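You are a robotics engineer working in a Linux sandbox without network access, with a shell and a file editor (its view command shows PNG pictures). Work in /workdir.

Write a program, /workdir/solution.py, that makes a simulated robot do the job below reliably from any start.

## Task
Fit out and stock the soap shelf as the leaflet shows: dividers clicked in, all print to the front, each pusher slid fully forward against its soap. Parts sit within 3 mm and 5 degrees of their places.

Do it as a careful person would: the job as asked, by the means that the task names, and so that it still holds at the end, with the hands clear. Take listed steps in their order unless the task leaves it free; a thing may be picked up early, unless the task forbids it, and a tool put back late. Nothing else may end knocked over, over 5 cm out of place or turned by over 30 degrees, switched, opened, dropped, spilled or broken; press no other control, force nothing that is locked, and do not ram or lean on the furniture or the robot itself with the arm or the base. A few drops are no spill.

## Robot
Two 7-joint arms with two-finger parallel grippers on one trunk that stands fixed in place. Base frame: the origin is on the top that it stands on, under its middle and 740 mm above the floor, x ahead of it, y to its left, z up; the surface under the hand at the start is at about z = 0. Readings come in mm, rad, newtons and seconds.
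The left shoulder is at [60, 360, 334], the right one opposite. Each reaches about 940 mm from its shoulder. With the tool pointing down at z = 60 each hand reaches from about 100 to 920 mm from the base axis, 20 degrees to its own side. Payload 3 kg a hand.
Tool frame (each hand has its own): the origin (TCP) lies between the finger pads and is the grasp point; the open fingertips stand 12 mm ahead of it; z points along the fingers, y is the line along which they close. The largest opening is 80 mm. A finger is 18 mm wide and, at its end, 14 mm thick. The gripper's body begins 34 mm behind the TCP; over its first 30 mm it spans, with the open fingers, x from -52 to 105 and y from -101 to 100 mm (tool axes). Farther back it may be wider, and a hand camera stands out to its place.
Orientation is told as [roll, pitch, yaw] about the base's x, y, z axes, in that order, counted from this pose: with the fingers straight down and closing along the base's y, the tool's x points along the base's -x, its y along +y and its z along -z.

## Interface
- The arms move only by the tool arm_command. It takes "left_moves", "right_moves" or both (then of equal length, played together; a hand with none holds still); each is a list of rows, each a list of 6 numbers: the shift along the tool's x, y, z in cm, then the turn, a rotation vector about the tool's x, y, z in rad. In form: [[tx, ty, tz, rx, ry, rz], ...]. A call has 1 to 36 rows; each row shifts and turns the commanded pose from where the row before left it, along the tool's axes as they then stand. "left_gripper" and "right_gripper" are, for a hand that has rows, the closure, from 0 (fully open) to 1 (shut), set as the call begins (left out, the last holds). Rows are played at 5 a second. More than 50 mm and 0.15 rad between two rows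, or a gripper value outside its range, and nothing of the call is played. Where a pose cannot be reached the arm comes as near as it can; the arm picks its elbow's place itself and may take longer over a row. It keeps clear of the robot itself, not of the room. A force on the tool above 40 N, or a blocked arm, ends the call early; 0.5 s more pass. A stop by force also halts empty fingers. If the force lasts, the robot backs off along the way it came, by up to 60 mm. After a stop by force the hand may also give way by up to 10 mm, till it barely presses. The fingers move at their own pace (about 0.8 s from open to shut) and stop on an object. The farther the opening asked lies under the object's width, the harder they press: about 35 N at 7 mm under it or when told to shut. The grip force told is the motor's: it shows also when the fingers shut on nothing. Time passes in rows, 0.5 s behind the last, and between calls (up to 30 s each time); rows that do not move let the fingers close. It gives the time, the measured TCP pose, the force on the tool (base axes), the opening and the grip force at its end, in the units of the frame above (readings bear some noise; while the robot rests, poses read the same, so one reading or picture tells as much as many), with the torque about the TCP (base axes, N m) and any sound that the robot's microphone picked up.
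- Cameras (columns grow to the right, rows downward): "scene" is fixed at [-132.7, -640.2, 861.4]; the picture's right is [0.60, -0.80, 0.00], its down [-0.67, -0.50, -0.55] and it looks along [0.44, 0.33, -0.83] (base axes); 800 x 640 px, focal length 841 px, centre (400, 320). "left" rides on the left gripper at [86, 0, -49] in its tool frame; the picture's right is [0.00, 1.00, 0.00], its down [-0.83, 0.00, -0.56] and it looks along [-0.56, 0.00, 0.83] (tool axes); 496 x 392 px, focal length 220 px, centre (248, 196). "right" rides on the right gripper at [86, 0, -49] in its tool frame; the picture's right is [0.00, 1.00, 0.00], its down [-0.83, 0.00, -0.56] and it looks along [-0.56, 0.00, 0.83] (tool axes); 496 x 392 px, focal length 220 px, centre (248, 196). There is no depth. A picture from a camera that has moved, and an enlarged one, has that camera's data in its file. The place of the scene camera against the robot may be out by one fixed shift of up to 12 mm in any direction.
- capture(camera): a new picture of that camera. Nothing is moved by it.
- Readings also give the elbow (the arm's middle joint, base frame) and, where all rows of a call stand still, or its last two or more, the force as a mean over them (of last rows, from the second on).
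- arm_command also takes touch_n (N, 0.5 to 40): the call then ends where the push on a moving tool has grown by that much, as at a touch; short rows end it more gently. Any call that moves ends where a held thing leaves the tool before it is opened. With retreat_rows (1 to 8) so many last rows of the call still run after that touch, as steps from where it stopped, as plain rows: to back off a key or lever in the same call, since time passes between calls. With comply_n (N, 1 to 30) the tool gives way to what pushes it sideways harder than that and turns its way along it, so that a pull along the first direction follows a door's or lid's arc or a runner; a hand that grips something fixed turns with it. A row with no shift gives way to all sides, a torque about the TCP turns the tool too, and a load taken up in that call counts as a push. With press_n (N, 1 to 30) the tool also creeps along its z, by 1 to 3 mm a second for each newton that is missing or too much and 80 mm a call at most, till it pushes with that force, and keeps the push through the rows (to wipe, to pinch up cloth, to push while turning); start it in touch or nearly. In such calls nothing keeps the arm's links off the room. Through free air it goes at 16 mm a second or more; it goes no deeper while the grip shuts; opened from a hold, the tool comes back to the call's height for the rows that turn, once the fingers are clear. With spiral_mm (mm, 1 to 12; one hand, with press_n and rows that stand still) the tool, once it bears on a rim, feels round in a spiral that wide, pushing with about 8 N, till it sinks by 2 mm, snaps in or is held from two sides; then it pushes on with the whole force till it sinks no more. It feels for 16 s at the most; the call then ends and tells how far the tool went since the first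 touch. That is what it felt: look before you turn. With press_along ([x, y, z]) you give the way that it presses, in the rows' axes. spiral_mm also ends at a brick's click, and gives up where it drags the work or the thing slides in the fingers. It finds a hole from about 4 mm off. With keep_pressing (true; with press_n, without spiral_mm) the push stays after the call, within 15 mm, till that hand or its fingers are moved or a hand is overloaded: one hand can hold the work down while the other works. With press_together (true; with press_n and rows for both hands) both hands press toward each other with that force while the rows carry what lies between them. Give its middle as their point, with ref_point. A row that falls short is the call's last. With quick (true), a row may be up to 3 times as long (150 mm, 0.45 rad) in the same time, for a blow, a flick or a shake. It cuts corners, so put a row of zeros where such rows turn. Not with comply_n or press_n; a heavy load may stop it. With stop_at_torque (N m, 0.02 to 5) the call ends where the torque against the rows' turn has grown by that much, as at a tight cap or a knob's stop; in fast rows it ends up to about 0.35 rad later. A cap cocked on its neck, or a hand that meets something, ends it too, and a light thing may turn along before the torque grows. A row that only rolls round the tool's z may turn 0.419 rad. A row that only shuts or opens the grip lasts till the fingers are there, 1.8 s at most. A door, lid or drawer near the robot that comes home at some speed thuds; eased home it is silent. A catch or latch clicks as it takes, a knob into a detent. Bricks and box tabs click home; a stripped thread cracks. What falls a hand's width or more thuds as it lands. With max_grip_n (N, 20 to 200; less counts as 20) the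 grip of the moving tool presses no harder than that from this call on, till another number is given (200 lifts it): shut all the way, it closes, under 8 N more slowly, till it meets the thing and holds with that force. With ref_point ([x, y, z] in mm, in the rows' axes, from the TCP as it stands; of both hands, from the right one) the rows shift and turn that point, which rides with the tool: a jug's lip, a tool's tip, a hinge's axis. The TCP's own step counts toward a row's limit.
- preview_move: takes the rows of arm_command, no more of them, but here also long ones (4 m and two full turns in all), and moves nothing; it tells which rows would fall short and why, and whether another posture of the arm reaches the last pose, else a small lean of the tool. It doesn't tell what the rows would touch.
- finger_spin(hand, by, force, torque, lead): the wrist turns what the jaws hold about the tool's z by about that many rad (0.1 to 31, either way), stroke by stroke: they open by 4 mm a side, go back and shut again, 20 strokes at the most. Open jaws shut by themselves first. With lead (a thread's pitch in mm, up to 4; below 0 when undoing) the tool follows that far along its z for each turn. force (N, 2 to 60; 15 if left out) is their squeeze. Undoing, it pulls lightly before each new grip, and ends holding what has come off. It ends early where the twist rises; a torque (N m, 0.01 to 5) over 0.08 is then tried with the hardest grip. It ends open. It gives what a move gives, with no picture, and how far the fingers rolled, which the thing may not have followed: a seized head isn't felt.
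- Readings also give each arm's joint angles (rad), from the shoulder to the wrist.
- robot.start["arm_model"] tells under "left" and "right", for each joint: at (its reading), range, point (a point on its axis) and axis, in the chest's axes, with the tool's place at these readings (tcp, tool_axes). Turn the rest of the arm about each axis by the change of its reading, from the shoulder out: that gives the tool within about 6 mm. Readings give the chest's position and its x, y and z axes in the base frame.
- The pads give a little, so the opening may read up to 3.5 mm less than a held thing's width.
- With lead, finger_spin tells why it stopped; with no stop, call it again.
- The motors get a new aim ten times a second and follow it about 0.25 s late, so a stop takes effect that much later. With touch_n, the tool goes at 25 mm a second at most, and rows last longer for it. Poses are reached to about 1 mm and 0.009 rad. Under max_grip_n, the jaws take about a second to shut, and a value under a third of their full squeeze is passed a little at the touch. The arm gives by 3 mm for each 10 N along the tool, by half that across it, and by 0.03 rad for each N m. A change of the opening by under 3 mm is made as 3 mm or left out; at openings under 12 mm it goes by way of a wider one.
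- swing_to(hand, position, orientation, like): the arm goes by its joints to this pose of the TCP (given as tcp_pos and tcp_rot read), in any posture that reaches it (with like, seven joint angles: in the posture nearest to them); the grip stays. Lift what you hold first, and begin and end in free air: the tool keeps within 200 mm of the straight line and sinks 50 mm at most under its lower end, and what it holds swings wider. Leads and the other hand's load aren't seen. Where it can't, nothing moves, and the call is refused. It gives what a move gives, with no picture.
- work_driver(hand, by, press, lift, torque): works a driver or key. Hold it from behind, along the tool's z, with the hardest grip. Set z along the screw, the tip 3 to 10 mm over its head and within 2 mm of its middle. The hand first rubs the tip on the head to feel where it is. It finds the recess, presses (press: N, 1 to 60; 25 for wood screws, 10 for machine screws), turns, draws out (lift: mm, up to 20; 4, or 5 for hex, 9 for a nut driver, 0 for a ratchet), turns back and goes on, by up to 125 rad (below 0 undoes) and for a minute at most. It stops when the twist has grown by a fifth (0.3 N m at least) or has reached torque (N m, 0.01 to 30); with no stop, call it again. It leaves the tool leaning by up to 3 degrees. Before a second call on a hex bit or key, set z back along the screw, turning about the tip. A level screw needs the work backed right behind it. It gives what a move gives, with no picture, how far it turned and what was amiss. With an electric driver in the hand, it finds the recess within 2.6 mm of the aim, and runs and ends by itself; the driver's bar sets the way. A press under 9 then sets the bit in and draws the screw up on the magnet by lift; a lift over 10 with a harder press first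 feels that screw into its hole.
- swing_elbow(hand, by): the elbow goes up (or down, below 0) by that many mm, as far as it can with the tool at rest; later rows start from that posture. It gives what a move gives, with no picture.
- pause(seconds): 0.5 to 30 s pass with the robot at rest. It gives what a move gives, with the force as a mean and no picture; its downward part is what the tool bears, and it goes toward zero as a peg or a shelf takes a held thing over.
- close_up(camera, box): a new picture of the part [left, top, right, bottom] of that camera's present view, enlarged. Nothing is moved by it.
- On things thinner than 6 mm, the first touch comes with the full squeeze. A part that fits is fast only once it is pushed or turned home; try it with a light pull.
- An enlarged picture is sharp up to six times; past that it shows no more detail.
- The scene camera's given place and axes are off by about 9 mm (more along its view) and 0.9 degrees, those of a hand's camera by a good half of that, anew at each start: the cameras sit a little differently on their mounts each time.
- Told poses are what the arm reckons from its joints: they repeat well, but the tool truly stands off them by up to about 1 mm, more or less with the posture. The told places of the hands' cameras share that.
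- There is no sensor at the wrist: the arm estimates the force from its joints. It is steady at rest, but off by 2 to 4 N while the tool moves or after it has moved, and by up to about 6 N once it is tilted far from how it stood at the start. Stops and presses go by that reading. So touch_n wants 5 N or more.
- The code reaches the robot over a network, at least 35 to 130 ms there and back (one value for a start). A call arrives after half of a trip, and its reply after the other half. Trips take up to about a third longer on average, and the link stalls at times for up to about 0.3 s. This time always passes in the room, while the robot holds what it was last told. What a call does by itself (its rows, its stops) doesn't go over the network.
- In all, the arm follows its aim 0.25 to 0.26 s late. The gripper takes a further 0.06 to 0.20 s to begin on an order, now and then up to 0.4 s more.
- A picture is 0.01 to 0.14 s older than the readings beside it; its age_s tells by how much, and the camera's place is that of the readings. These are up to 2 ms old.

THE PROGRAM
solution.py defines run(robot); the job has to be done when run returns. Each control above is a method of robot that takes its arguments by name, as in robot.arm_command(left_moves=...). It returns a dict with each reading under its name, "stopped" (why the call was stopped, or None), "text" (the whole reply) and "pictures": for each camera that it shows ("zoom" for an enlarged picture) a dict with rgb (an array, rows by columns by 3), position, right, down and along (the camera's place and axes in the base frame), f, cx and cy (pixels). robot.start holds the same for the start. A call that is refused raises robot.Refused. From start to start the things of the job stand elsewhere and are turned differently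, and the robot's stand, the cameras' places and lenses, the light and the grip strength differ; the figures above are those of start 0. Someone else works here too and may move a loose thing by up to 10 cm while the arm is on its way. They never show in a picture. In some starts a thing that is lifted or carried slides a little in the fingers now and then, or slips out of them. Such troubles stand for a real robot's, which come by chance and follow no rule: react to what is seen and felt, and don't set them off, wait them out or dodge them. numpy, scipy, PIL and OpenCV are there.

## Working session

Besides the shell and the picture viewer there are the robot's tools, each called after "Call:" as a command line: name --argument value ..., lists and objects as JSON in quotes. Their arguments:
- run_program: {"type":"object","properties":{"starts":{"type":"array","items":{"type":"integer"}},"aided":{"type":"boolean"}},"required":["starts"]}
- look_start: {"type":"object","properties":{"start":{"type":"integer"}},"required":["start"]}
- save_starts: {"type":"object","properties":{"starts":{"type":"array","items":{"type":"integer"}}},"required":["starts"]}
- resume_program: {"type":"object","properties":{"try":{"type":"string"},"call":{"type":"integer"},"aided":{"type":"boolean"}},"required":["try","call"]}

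Start 0 reads:
time_s: 0.0
left_tcp_pos: [569.1, -94.3, 378.1]
left_tcp_rot: [0.0, 0.0, 0.0]
left_ft_force: [0.0, 0.0, 0.0]
left_wrist_torque: [0.0, 0.0, 0.0]
left_gripper_width: 80.1
left_finger_force: 0.0
left_joint angles: [0.696, 0.41, 0.042, 1.388, -0.017, 1.344, 0.738]
left_elbow: [212.0, 228.1, 591.0]
right_tcp_pos: [371.0, -500.4, 327.5]
right_tcp_rot: [0.0, 0.0, 0.002]
right_ft_force: [0.0, 0.0, 0.0]
right_wrist_torque: [0.0, 0.0, 0.0]
right_gripper_width: 80.1
right_finger_force: 0.1
right_joint angles: [-0.426, -0.654, 0.002, 2.695, 0.0, 1.1, -0.426]
right_elbow: [-55.0, -307.9, 635.0]
chest position: [-0.2, -0.0, 334.0]
chest axes: [[1.0, 0.0004, 0.0], [-0.0004, 1.0, 0.0], [0.0, 0.0, 1.0]]
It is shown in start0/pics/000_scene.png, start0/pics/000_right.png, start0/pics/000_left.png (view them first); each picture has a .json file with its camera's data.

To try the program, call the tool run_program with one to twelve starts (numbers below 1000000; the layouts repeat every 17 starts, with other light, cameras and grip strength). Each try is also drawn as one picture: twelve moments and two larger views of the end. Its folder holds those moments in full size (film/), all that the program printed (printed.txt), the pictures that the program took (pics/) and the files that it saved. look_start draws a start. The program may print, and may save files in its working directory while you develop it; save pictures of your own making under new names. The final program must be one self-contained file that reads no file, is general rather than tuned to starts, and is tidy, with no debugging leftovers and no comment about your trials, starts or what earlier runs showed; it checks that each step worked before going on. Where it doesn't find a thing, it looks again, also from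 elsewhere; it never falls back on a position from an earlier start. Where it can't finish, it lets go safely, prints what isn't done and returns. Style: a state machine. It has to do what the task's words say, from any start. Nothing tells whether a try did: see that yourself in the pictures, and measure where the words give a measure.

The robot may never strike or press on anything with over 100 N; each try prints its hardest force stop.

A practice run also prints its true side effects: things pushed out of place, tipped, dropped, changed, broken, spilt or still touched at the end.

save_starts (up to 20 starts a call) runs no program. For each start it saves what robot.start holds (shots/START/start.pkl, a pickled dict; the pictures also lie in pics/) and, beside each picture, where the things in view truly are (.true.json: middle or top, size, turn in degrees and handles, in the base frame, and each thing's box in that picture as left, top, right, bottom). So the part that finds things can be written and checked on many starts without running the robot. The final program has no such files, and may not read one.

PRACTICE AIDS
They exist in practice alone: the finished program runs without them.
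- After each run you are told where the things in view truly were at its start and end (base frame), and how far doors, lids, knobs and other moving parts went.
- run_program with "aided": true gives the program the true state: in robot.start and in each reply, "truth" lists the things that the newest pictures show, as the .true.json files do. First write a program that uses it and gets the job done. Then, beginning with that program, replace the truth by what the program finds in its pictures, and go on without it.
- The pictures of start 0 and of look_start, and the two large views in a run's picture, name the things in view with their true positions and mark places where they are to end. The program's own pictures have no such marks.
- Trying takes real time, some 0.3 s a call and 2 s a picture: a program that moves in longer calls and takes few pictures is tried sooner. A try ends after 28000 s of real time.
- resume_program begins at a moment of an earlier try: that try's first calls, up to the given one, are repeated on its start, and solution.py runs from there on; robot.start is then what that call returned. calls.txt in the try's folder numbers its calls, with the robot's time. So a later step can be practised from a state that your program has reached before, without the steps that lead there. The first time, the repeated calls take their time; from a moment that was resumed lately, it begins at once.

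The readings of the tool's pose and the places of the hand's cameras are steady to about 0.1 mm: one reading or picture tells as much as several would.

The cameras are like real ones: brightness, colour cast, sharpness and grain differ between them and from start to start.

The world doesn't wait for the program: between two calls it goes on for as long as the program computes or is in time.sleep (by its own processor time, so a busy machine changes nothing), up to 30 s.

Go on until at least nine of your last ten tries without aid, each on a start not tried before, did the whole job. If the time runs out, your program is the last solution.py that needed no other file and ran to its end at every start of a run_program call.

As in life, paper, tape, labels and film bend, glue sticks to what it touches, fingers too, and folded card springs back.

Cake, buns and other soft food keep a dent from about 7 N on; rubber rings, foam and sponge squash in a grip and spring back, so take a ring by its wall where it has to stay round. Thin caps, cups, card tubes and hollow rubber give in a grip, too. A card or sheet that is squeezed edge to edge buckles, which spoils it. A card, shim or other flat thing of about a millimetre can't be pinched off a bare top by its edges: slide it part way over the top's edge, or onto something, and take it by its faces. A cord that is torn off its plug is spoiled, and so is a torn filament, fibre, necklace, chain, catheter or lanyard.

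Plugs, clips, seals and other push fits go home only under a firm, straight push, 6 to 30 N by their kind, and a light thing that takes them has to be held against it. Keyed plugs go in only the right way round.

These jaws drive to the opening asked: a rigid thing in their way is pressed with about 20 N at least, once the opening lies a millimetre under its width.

```bash
cd /workdir; ls -laR . | head -50; cat start0/pics/*.json; nproc; free -g; python3 -c "import cv2, scipy, numpy; print(cv2.__version__, scipy.__version__, numpy.__version__)"; pip list 2>/dev/null
```

```text
.:
total 16
drwxr-xr-x  4 agent agent 4096 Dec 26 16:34 .
drwxr-xr-x 22 root  root  4096 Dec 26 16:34 ..
drwxr-xr-x  2 agent agent 4096 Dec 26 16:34 pics
drwxr-xr-x  3 agent agent 4096 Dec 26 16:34 start0

./pics:
total 8
drwxr-xr-x 2 agent agent 4096 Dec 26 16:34 .
drwxr-xr-x 4 agent agent 4096 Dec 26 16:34 ..

./start0:
total 12
drwxr-xr-x 3 agent agent 4096 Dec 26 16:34 .
drwxr-xr-x 4 agent agent 4096 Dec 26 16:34 ..
drwxr-xr-x 2 agent agent 4096 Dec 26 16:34 pics

./start0/pics:
total 1304
drwxr-xr-x 2 agent agent   4096 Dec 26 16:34 .
drwxr-xr-x 3 agent agent   4096 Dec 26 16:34 ..
-rw-r--r-- 1 agent agent    192 Jan  1  1970 000_left.json
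-rw-r--r-- 1 agent agent 275813 Jan  1  1970 000_left.png
-rw-r--r-- 1 agent agent    194 Jan  1  1970 000_right.json
-rw-r--r-- 1 agent agent 263213 Jan  1  1970 000_right.png
-rw-r--r-- 1 agent agent    196 Jan  1  1970 000_scene.json
-rw-r--r-- 1 agent agent 769712 Jan  1  1970 000_scene.png
{"position": [482.1, -94.0, 426.9], "right": [-0.0015, 1.0, -0.0005], "down": [0.8269, 0.0014, 0.5623], "along": [0.5623, 0.0004, -0.8269], "f": 219.9, "cx": 248.0, "cy": 196.0, "age_s": 0.03}{"position": [285.3, -500.1, 377.2], "right": [-0.0016, 1.0, -0.0004], "down": [0.8267, 0.0015, 0.5627], "along": [0.5627, 0.0006, -0.8267], "f": 219.9, "cx": 248.0, "cy": 196.0, "age_s": 0.048}{"position": [-132.7, -640.2, 861.4], "right": [0.6001, -0.7999, 0.0], "down": [-0.6679, -0.5011, -0.5503], "along": [0.4401, 0.3302, -0.835], "f": 840.8, "cx": 400.0, "cy": 320.0, "age_s": 0.029}2
               total        used        free      shared  buff/cache   available
Mem:               3           0           3           0           0           3
Swap:              0           0           0
4.12.0 1.16.1 2.3.5
```

View /workdir/start0/pics/000_scene.png

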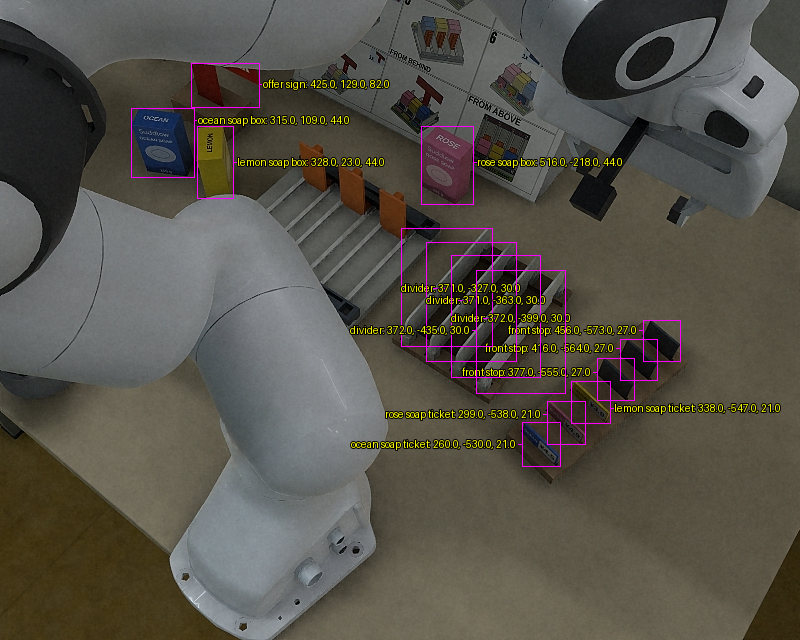

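View /workdir/start0/pics/000_right.png

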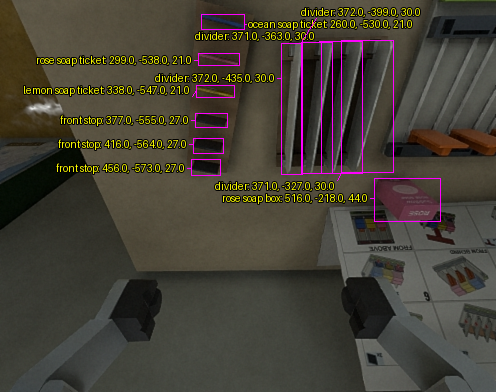

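View /workdir/start0/pics/000_left.png

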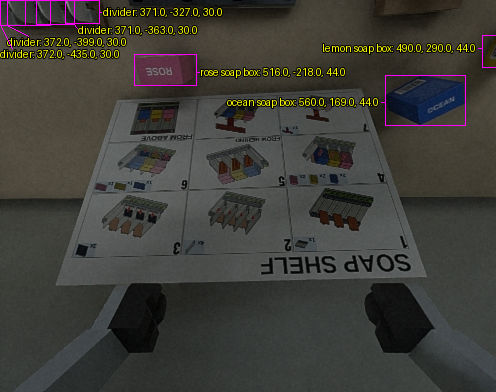

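Call:
save_starts --starts '[0,1,2,3,4,5,6,7,8,9,10,11,12,13,14,15,16]'

```text
shots/0: start.pkl, pics/000_scene.true.json, pics/000_right.true.json, pics/000_left.true.json
shots/1: start.pkl, pics/000_scene.true.json, pics/000_right.true.json, pics/000_left.true.json
shots/2: start.pkl, pics/000_scene.true.json, pics/000_right.true.json, pics/000_left.true.json
shots/3: start.pkl, pics/000_scene.true.json, pics/000_right.true.json, pics/000_left.true.json
shots/4: start.pkl, pics/000_scene.true.json, pics/000_right.true.json, pics/000_left.true.json
shots/5: start.pkl, pics/000_scene.true.json, pics/000_right.true.json, pics/000_left.true.json
shots/6: start.pkl, pics/000_scene.true.json, pics/000_right.true.json, pics/000_left.true.json
shots/7: start.pkl, pics/000_scene.true.json, pics/000_right.true.json, pics/000_left.true.json
shots/8: start.pkl, pics/000_scene.true.json, pics/000_right.true.json, pics/000_left.true.json
shots/9: start.pkl, pics/000_scene.true.json, pics/000_right.true.json, pics/000_left.true.json
shots/10: start.pkl, pics/000_scene.true.json, pics/000_right.true.json, pics/000_left.true.json
shots/11: start.pkl, pics/000_scene.true.json, pics/000_right.true.json, pics/000_left.true.json
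shots/12: start.pkl, pics/000_scene.true.json, pics/000_right.true.json, pics/000_left.true.json
shots/13: start.pkl, pics/000_scene.true.json, pics/000_right.true.json, pics/000_left.true.json
shots/14: start.pkl, pics/000_scene.true.json, pics/000_right.true.json, pics/000_left.true.json
shots/15: start.pkl, pics/000_scene.true.json, pics/000_right.true.json, pics/000_left.true.json
shots/16: start.pkl, pics/000_scene.true.json, pics/000_right.true.json, pics/000_left.true.json
```

Call:
look_start --start 1

```text
time_s: 0.0
left_tcp_pos: [547.1, 115.8, 342.3]
left_tcp_rot: [0.0, 0.0, 0.0]
left_ft_force: [0.0, 0.0, 0.0]
left_wrist_torque: [0.0, 0.0, 0.0]
left_gripper_width: 80.1
left_finger_force: 0.1
left_joint angles: [0.339, -0.014, 0.124, 2.059, 0.002, 1.096, 0.463]
left_elbow: [128.9, 324.8, 650.9]
right_tcp_pos: [419.2, -371.7, 369.8]
right_tcp_rot: [0.002, 0.0, -0.002]
right_ft_force: [0.0, 0.0, 0.0]
right_wrist_torque: [0.0, 0.0, 0.0]
right_gripper_width: 80.1
right_finger_force: 0.1
right_joint angles: [-0.012, -0.621, -0.019, 2.562, -0.009, 1.199, -0.021]
right_elbow: [-57.1, -360.0, 638.9]
chest position: [0.0, -0.1, 333.8]
chest axes: [[1.0, 0.0004, 0.0], [-0.0004, 1.0, 0.0], [0.0, 0.0, 1.0]]
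pictures: runs/002_start1/pics/000_scene.png, runs/002_start1/pics/000_right.png, runs/002_start1/pics/000_left.png
```

```bash
cd /workdir; ls -R shots/0 runs; cat shots/0/pics/000_scene.true.json; echo; cat shots/0/pics/000_left.true.json; python3 -c "
import pickle
d=pickle.load(open('shots/0/start.pkl','rb'))
for k,v in d.items():
    if k=='pictures':
        for c,p in v.items(): print(c,{a:(b if a!='rgb' else b.shape) for a,b in p.items()})
    else: print(k,v)
"
```

```text
runs:
002_start1

runs/002_start1:
pics

runs/002_start1/pics:
000_left.json
000_left.png
000_right.json
000_right.png
000_scene.json
000_scene.png

shots/0:
pics
start.pkl

shots/0/pics:
000_left.json
000_left.png
000_left.true.json
000_right.json
000_right.png
000_right.true.json
000_scene.json
000_scene.png
000_scene.true.json
{"time_s": 0.0, "things": [{"name": "front stop", "centre": [377.0, -555.0, 27.0], "size": [44.0, 3.0, 46.0], "yaw": -102.0, "tilt": 0, "foot_top_z": [4.0, 50.0], "box": [597, 358, 634, 400]}, {"name": "rose soap ticket", "centre": [299.0, -538.0, 21.0], "size": [52.0, 3.0, 33.0], "yaw": -102.0, "tilt": 0, "foot_top_z": [4.0, 37.0], "box": [547, 401, 585, 444]}, {"name": "rose soap box", "centre": [516.0, -218.0, 44.0], "size": [58.0, 32.0, 88.0], "yaw": -89.0, "tilt": 0, "foot_top_z": [0.0, 88.0], "box": [421, 126, 473, 204]}, {"name": "front stop", "centre": [416.0, -564.0, 27.0], "size": [44.0, 3.0, 46.0], "yaw": -102.0, "tilt": 0, "foot_top_z": [4.0, 50.0], "box": [620, 339, 657, 380]}, {"name": "lemon soap ticket", "centre": [338.0, -547.0, 21.0], "size": [52.0, 3.0, 33.0], "yaw": -102.0, "tilt": 0, "foot_top_z": [4.0, 37.0], "box": [571, 381, 610, 423]}, {"name": "lemon soap box", "centre": [490.0, 290.0, 44.0], "size": [58.0, 32.0, 88.0], "yaw": -176.0, "tilt":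 0, "foot_top_z": [0.0, 88.0]}, {"name": "lemon soap box", "centre": [328.0, 23.0, 44.0], "size": [58.0, 32.0, 88.0], "yaw": 43.0, "tilt": 0, "foot_top_z": [0.0, 88.0], "box": [197, 126, 233, 198]}, {"name": "front stop", "centre": [456.0, -573.0, 27.0], "size": [44.0, 3.0, 46.0], "yaw": -102.0, "tilt": 0, "foot_top_z": [4.0, 50.0], "box": [643, 320, 680, 361]}, {"name": "ocean soap ticket", "centre": [260.0, -530.0, 21.0], "size": [52.0, 3.0, 33.0], "yaw": -102.0, "tilt": 0, "foot_top_z": [4.0, 37.0], "box": [522, 422, 560, 466]}, {"name": "ocean soap box", "centre": [315.0, 109.0, 44.0], "size": [58.0, 32.0, 88.0], "yaw": -62.0, "tilt": 0, "foot_top_z": [0.0, 88.0], "box": [131, 108, 194, 177]}, {"name": "ocean soap box", "centre": [560.0, 169.0, 44.0], "size": [58.0, 32.0, 88.0], "yaw": 121.0, "tilt": 0, "foot_top_z": [0.0, 88.0]}, {"name": "offer sign", "centre": [425.0, 129.0, 82.0], "size": [200.0, 4.0, 155.0], "yaw": -86.0, "tilt": 1, "foot_top_z": [4.0, 159.0], "box": [191, 63, 259, 107]}, {"name": "divider", "centre": [371.0, -327.0, 30.0], "size": [12.0, 180.0, 52.0], "yaw": -89.0, "tilt": 0, "foot_top_z": [4.0, 56.0], "box": [401, 228, 492, 346]}, {"name": "divider", "centre": [371.0, -363.0, 30.0], "size": [12.0, 180.0, 52.0], "yaw": -89.0, "tilt": 0, "foot_top_z": [4.0, 56.0], "box": [426, 242, 516, 361]}, {"name": "divider", "centre": [372.0, -399.0, 30.0], "size": [12.0, 180.0, 52.0], "yaw": -89.0, "tilt": 0, "foot_top_z": [4.0, 56.0], "box": [451, 255, 540, 377]}, {"name": "divider", "centre": [372.0, -435.0, 30.0], "size": [12.0, 180.0, 52.0], "yaw": -89.0, "tilt": 0, "foot_top_z": [4.0, 56.0], "box": [476, 270, 565, 393]}]}
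{"time_s": 0.0, "things": [{"name": "front stop", "centre": [377.0, -555.0, 27.0], "size": [44.0, 3.0, 46.0], "yaw": -102.0, "tilt": 0, "foot_top_z": [4.0, 50.0]}, {"name": "rose soap ticket", "centre": [299.0, -538.0, 21.0], "size": [52.0, 3.0, 33.0], "yaw": -102.0, "tilt": 0, "foot_top_z": [4.0, 37.0]}, {"name": "rose soap box", "centre": [516.0, -218.0, 44.0], "size": [58.0, 32.0, 88.0], "yaw": -89.0, "tilt": 0, "foot_top_z": [0.0, 88.0], "box": [134, 54, 196, 85]}, {"name": "front stop", "centre": [416.0, -564.0, 27.0], "size": [44.0, 3.0, 46.0], "yaw": -102.0, "tilt": 0, "foot_top_z": [4.0, 50.0]}, {"name": "lemon soap ticket", "centre": [338.0, -547.0, 21.0], "size": [52.0, 3.0, 33.0], "yaw": -102.0, "tilt": 0, "foot_top_z": [4.0, 37.0]}, {"name": "lemon soap box", "centre": [490.0, 290.0, 44.0], "size": [58.0, 32.0, 88.0], "yaw": -176.0, "tilt": 0, "foot_top_z": [0.0, 88.0], "box": [482, 35, 496, 67]}, {"name": "lemon soap box", "centre": [328.0, 23.0, 44.0], "size": [58.0, 32.0, 88.0], "yaw": 43.0, "tilt": 0, "foot_top_z": [0.0, 88.0]}, {"name": "front stop", "centre": [456.0, -573.0, 27.0], "size": [44.0, 3.0, 46.0], "yaw": -102.0, "tilt": 0, "foot_top_z": [4.0, 50.0]}, {"name": "ocean soap ticket", "centre": [260.0, -530.0, 21.0], "size": [52.0, 3.0, 33.0], "yaw": -102.0, "tilt": 0, "foot_top_z": [4.0, 37.0]}, {"name": "ocean soap box", "centre": [315.0, 109.0, 44.0], "size": [58.0, 32.0, 88.0], "yaw": -62.0, "tilt": 0, "foot_top_z": [0.0, 88.0]}, {"name": "ocean soap box", "centre": [560.0, 169.0, 44.0], "size": [58.0, 32.0, 88.0], "yaw": 121.0, "tilt": 0, "foot_top_z": [0.0, 88.0], "box": [385, 75, 465, 125]}, {"name": "offer sign", "centre": [425.0, 129.0, 82.0], "size": [200.0, 4.0, 155.0], "yaw": -86.0, "tilt": 1, "foot_top_z": [4.0, 159.0]}, {"name": "divider",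 "centre": [371.0, -327.0, 30.0], "size": [12.0, 180.0, 52.0], "yaw": -89.0, "tilt": 0, "foot_top_z": [4.0, 56.0], "box": [65, 0, 99, 23]}, {"name": "divider", "centre": [371.0, -363.0, 30.0], "size": [12.0, 180.0, 52.0], "yaw": -89.0, "tilt": 0, "foot_top_z": [4.0, 56.0], "box": [36, 0, 74, 24]}, {"name": "divider", "centre": [372.0, -399.0, 30.0], "size": [12.0, 180.0, 52.0], "yaw": -89.0, "tilt": 0, "foot_top_z": [4.0, 56.0], "box": [7, 0, 50, 25]}, {"name": "divider", "centre": [372.0, -435.0, 30.0], "size": [12.0, 180.0, 52.0], "yaw": -89.0, "tilt": 0, "foot_top_z": [4.0, 56.0], "box": [0, 0, 25, 25]}]}stopped None
text time_s: 0.0
left_tcp_pos: [569.1, -94.3, 378.1]
left_tcp_rot: [0.0, 0.0, 0.0]
left_ft_force: [0.0, 0.0, 0.0]
left_wrist_torque: [0.0, 0.0, 0.0]
left_gripper_width: 80.1
left_finger_force: 0.0
left_joint angles: [0.696, 0.41, 0.042, 1.388, -0.017, 1.344, 0.738]
left_elbow: [212.0, 228.1, 591.0]
right_tcp_pos: [371.0, -500.4, 327.5]
right_tcp_rot: [0.0, 0.0, 0.002]
right_ft_force: [0.0, 0.0, 0.0]
right_wrist_torque: [0.0, 0.0, 0.0]
right_gripper_width: 80.1
right_finger_force: 0.1
right_joint angles: [-0.426, -0.654, 0.002, 2.695, 0.0, 1.1, -0.426]
right_elbow: [-55.0, -307.9, 635.0]
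chest position: [-0.2, -0.0, 334.0]
chest axes: [[1.0, 0.0004, 0.0], [-0.0004, 1.0, 0.0], [0.0, 0.0, 1.0]]
time_s 0.0
left_tcp_pos [569.1, -94.3, 378.1]
left_tcp_rot [0.0, 0.0, 0.0]
left_ft_force [0.0, 0.0, 0.0]
left_wrist_torque [0.0, 0.0, 0.0]
left_gripper_width 80.1
left_finger_force 0.0
left_joint angles [0.696, 0.41, 0.042, 1.388, -0.017, 1.344, 0.738]
left_elbow [212.0, 228.1, 591.0]
right_tcp_pos [371.0, -500.4, 327.5]
right_tcp_rot [0.0, 0.0, 0.002]
right_ft_force [0.0, 0.0, 0.0]
right_wrist_torque [0.0, 0.0, 0.0]
right_gripper_width 80.1
right_finger_force 0.1
right_joint angles [-0.426, -0.654, 0.002, 2.695, 0.0, 1.1, -0.426]
right_elbow [-55.0, -307.9, 635.0]
chest position [-0.2, -0.0, 334.0]
chest axes [[1.0, 0.0004, 0.0], [-0.0004, 1.0, 0.0], [0.0, 0.0, 1.0]]
scene {'position': array([-132.7, -640.2,  861.4]), 'right': array([ 0.6001, -0.7999,  0.    ]), 'down': array([-0.6679, -0.5011, -0.5503]), 'along': array([ 0.4401,  0.3302, -0.835 ]), 'f': 840.8, 'cx': 400.0, 'cy': 320.0, 'age_s': 0.029, 'rgb': (640, 800, 3)}
right {'position': array([ 285.3, -500.1,  377.2]), 'right': array([-1.6e-03,  1.0e+00, -4.0e-04]), 'down': array([0.8267, 0.0015, 0.5627]), 'along': array([ 5.627e-01,  6.000e-04, -8.267e-01]), 'f': 219.9, 'cx': 248.0, 'cy': 196.0, 'age_s': 0.048, 'rgb': (392, 496, 3)}
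left {'position': array([482.1, -94. , 426.9]), 'right': array([-1.5e-03,  1.0e+00, -5.0e-04]), 'down': array([0.8269, 0.0014, 0.5623]), 'along': array([ 5.623e-01,  4.000e-04, -8.269e-01]), 'f': 219.9, 'cx': 248.0, 'cy': 196.0, 'age_s': 0.03, 'rgb': (392, 496, 3)}
arm_model {'left': {'at': [0.69569, 0.4098, 0.04241, 1.38789, -0.01728, 1.34373, 0.73897], 'range': [[-2.86234, 2.86234], [-1.72788, 1.72788], [-2.86234, 2.86234], [0.10472, 3.03687], [-2.86234, 2.86234], [-0.57596, 3.12414], [-3.64774, 2.07694]], 'point': [[60.0, 360.0, 0.0], [60.0, 360.0, 0.0], [156.7, 279.3, 289.9], [212.4, 228.1, 257.0], [503.8, -35.2, 251.1], [503.8, -35.2, 251.1], [568.9, -94.5, 144.2]], 'axis': [[0.0, 0.0, -1.0], [0.641, 0.7676, 0.0], [-0.3059, 0.2554, -0.9172], [0.6702, 0.742, -0.0169], [-0.7205, 0.656, 0.2246], [0.6732, 0.7394, -0.0001], [-0.0003, 0.0004, 1.0]], 'slides': [False, False, False, False, False, False, False], 'tcp': [568.9, -94.5, 44.2], 'tool_axes': [[-1.0, -0.0004, -0.0003], [-0.0004, 1.0, -0.0004], [0.0003, -0.0004, -1.0]]}, 'right': {'at': [-0.42603, -0.6538, 0.00105, 2.69549, 0.0007, 1.09956, -0.42621], 'range': [[-2.86234, 2.86234], [-1.72788, 1.72788], [-2.86234, 2.86234], [0.10472, 3.03687], [-2.86234, 2.86234], [-0.57596, 3.12414], [-3.64774, 2.07694]], 'point': [[60.0, -360.0, 0.0], [60.0, -360.0, 0.0], [-115.0, -280.6, 250.9], [-55.4, -307.5, 301.0], [290.5, -464.2, 200.4], [290.5, -464.2, 200.4], [370.7, -500.6, 93.4]], 'axis': [[0.0, 0.0, 1.0], [0.4133, 0.9106, 0.0], [-0.5539, 0.2514, 0.7937], [0.4125, 0.911, -0.0007], [0.8117, -0.3679, -0.4536], [0.4128, 0.9108, 0.0], [0.0004, -0.0002, -1.0]], 'slides': [False, False, False, False, False, False, False], 'tcp': [370.7, -500.6, -6.6], 'tool_axes': [[-1.0, -0.0006, -0.0004], [-0.0006, 1.0, -0.0002], [0.0004, -0.0002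, -1.0]]}}
```

View /workdir/runs/002_start1/pics/000_scene.png

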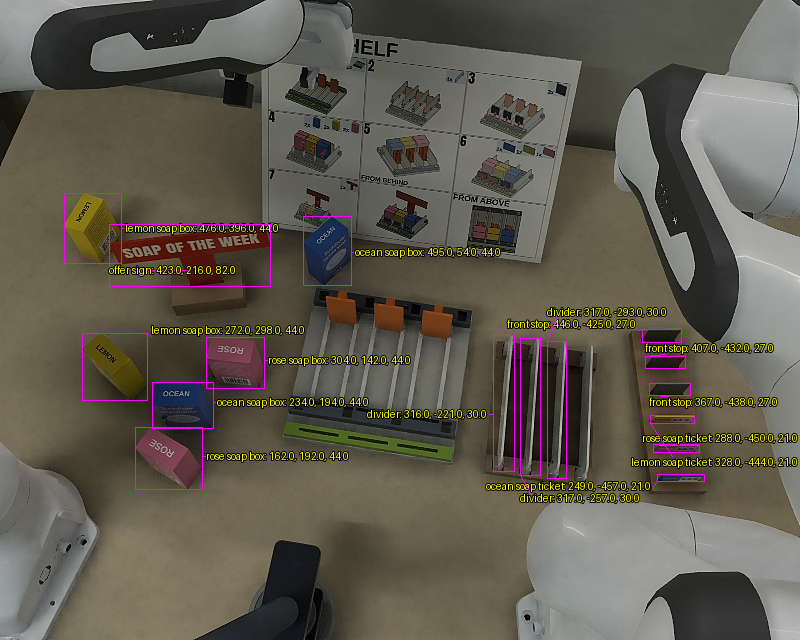

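```bash
cd /workdir; mkdir -p v; python3 -c "
import pickle, numpy as np
from PIL import Image
ims=[pickle.load(open(f'shots/{i}/start.pkl','rb')) for i in range(17)]
for i,d in enumerate(ims):
    p=d['pictures']['scene']; print(i,p['position'],p['along'],p['f'],p['rgb'].shape,d['pictures']['left']['f'],d['pictures']['right']['f'],d['left_tcp_pos'],d['right_tcp_pos'],d['chest position'])
for k in range(3):
    W=Image.new('RGB',(2400,1280))
    for j in range(6):
        i=k*6+j
        if i<17: W.paste(Image.fromarray(ims[i]['pictures']['scene']['rgb']),((j%3)*800,(j//3)*640))
    W.resize((1950,1040),Image.LANCZOS).save(f'v/scenes{k}.png')
"
```

```text
0 [-132.7 -640.2  861.4] [ 0.4401  0.3302 -0.835 ] 840.8 (640, 800, 3) 219.9 219.9 [569.1, -94.3, 378.1] [371.0, -500.4, 327.5] [-0.2, -0.0, 334.0]
1 [ -96.1 -117.3 1080.2] [ 0.44    0.0654 -0.8956] 844.3 (640, 800, 3) 219.9 219.9 [547.1, 115.8, 342.3] [419.2, -371.7, 369.8] [0.0, -0.1, 333.8]
2 [-375.  -994.3  948.5] [ 0.4359  0.6223 -0.6502] 879.2 (640, 800, 3) 219.9 219.9 [558.2, -53.7, 366.9] [396.0, -542.5, 271.3] [-0.0, -0.0, 334.0]
3 [  76.3 -106.1 1106.1] [ 0.2328 -0.0103 -0.9725] 748.3 (640, 800, 3) 219.9 219.9 [484.4, -27.5, 359.2] [452.2, -475.3, 315.0] [-0.1, 0.1, 334.0]
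4 [ -265.6 -1113.2   908.9] [ 0.4149  0.6652 -0.6207] 879.2 (640, 800, 3) 219.9 219.9 [556.1, -63.4, 295.9] [369.1, -393.0, 352.3] [-0.3, -0.0, 334.2]
5 [-114.9  767.6  870.7] [ 0.4829 -0.4897 -0.7259] 879.2 (640, 800, 3) 219.9 219.9 [445.9, 419.5, 352.2] [555.3, -70.3, 327.6] [0.1, -0.0, 333.9]
6 [ -225.9 -1185.5   928.3] [ 0.3707  0.6859 -0.6262] 879.2 (640, 800, 3) 219.9 219.9 [567.9, -103.3, 327.8] [347.3, -434.6, 332.2] [0.0, -0.0, 334.0]
7 [ -535.6 -1078.8  1382.3] [ 0.4504  0.54   -0.711 ] 879.2 (640, 800, 3) 219.9 219.9 [481.5, -58.8, 373.4] [415.4, -559.1, 379.9] [-0.2, -0.1, 334.1]
8 [ -661.1 -1608.4  1339.1] [ 0.4554  0.6923 -0.5597] 879.2 (640, 800, 3) 219.9 219.9 [638.6, 106.0, 327.7] [498.4, -396.6, 271.4] [0.1, -0.0, 334.0]
9 [-41.7 843.  887.4] [ 0.3796 -0.5383 -0.7524] 879.2 (640, 800, 3) 219.9 219.9 [451.8, 434.1, 317.9] [565.8, 17.8, 361.2] [0.1, -0.2, 333.9]
10 [  34.4 -681.6  750.4] [ 0.2997  0.6335 -0.7133] 625.3 (640, 800, 3) 219.9 219.9 [588.7, 171.7, 323.4] [583.8, -346.9, 293.1] [0.1, -0.1, 334.1]
11 [180.1 815.7 672.7] [ 0.2608 -0.7571 -0.599 ] 646.8 (640, 800, 3) 219.9 219.9 [557.8, 52.3, 362.6] [458.0, -286.8, 372.4] [0.2, -0.1, 334.0]
12 [  31.8  -88.6 1121.6] [ 0.2207 -0.0533 -0.9739] 708.4 (640, 800, 3) 219.9 219.9 [553.1, -85.1, 349.4] [324.0, -471.6, 300.2] [0.0, -0.1, 334.0]
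13 [ -34.6   -2.4 1079.4] [ 0.3426  0.0376 -0.9387] 729.1 (640, 800, 3) 219.9 219.9 [542.8, 281.8, 336.1] [651.7, -179.1, 373.1] [-0.0, -0.1, 333.9]
14 [ 70.9 684.  807. ] [ 0.3003 -0.5677 -0.7665] 736.3 (640, 800, 3) 219.9 219.9 [519.6, 81.4, 328.7] [513.7, -340.0, 308.8] [0.1, -0.1, 334.0]
15 [  83.9 -820.5  418.3] [ 0.3714  0.8661 -0.3344] 798.9 (640, 800, 3) 219.9 219.9 [495.6, 283.6, 278.0] [573.3, -248.9, 360.5] [-0.1, 0.1, 334.1]
16 [  85.2 -116.8 1064.9] [ 0.114   0.2304 -0.9664] 542.7 (640, 800, 3) 219.9 219.9 [543.0, 422.7, 303.4] [596.6, -41.6, 286.2] [-0.1, 0.2, 334.1]
```

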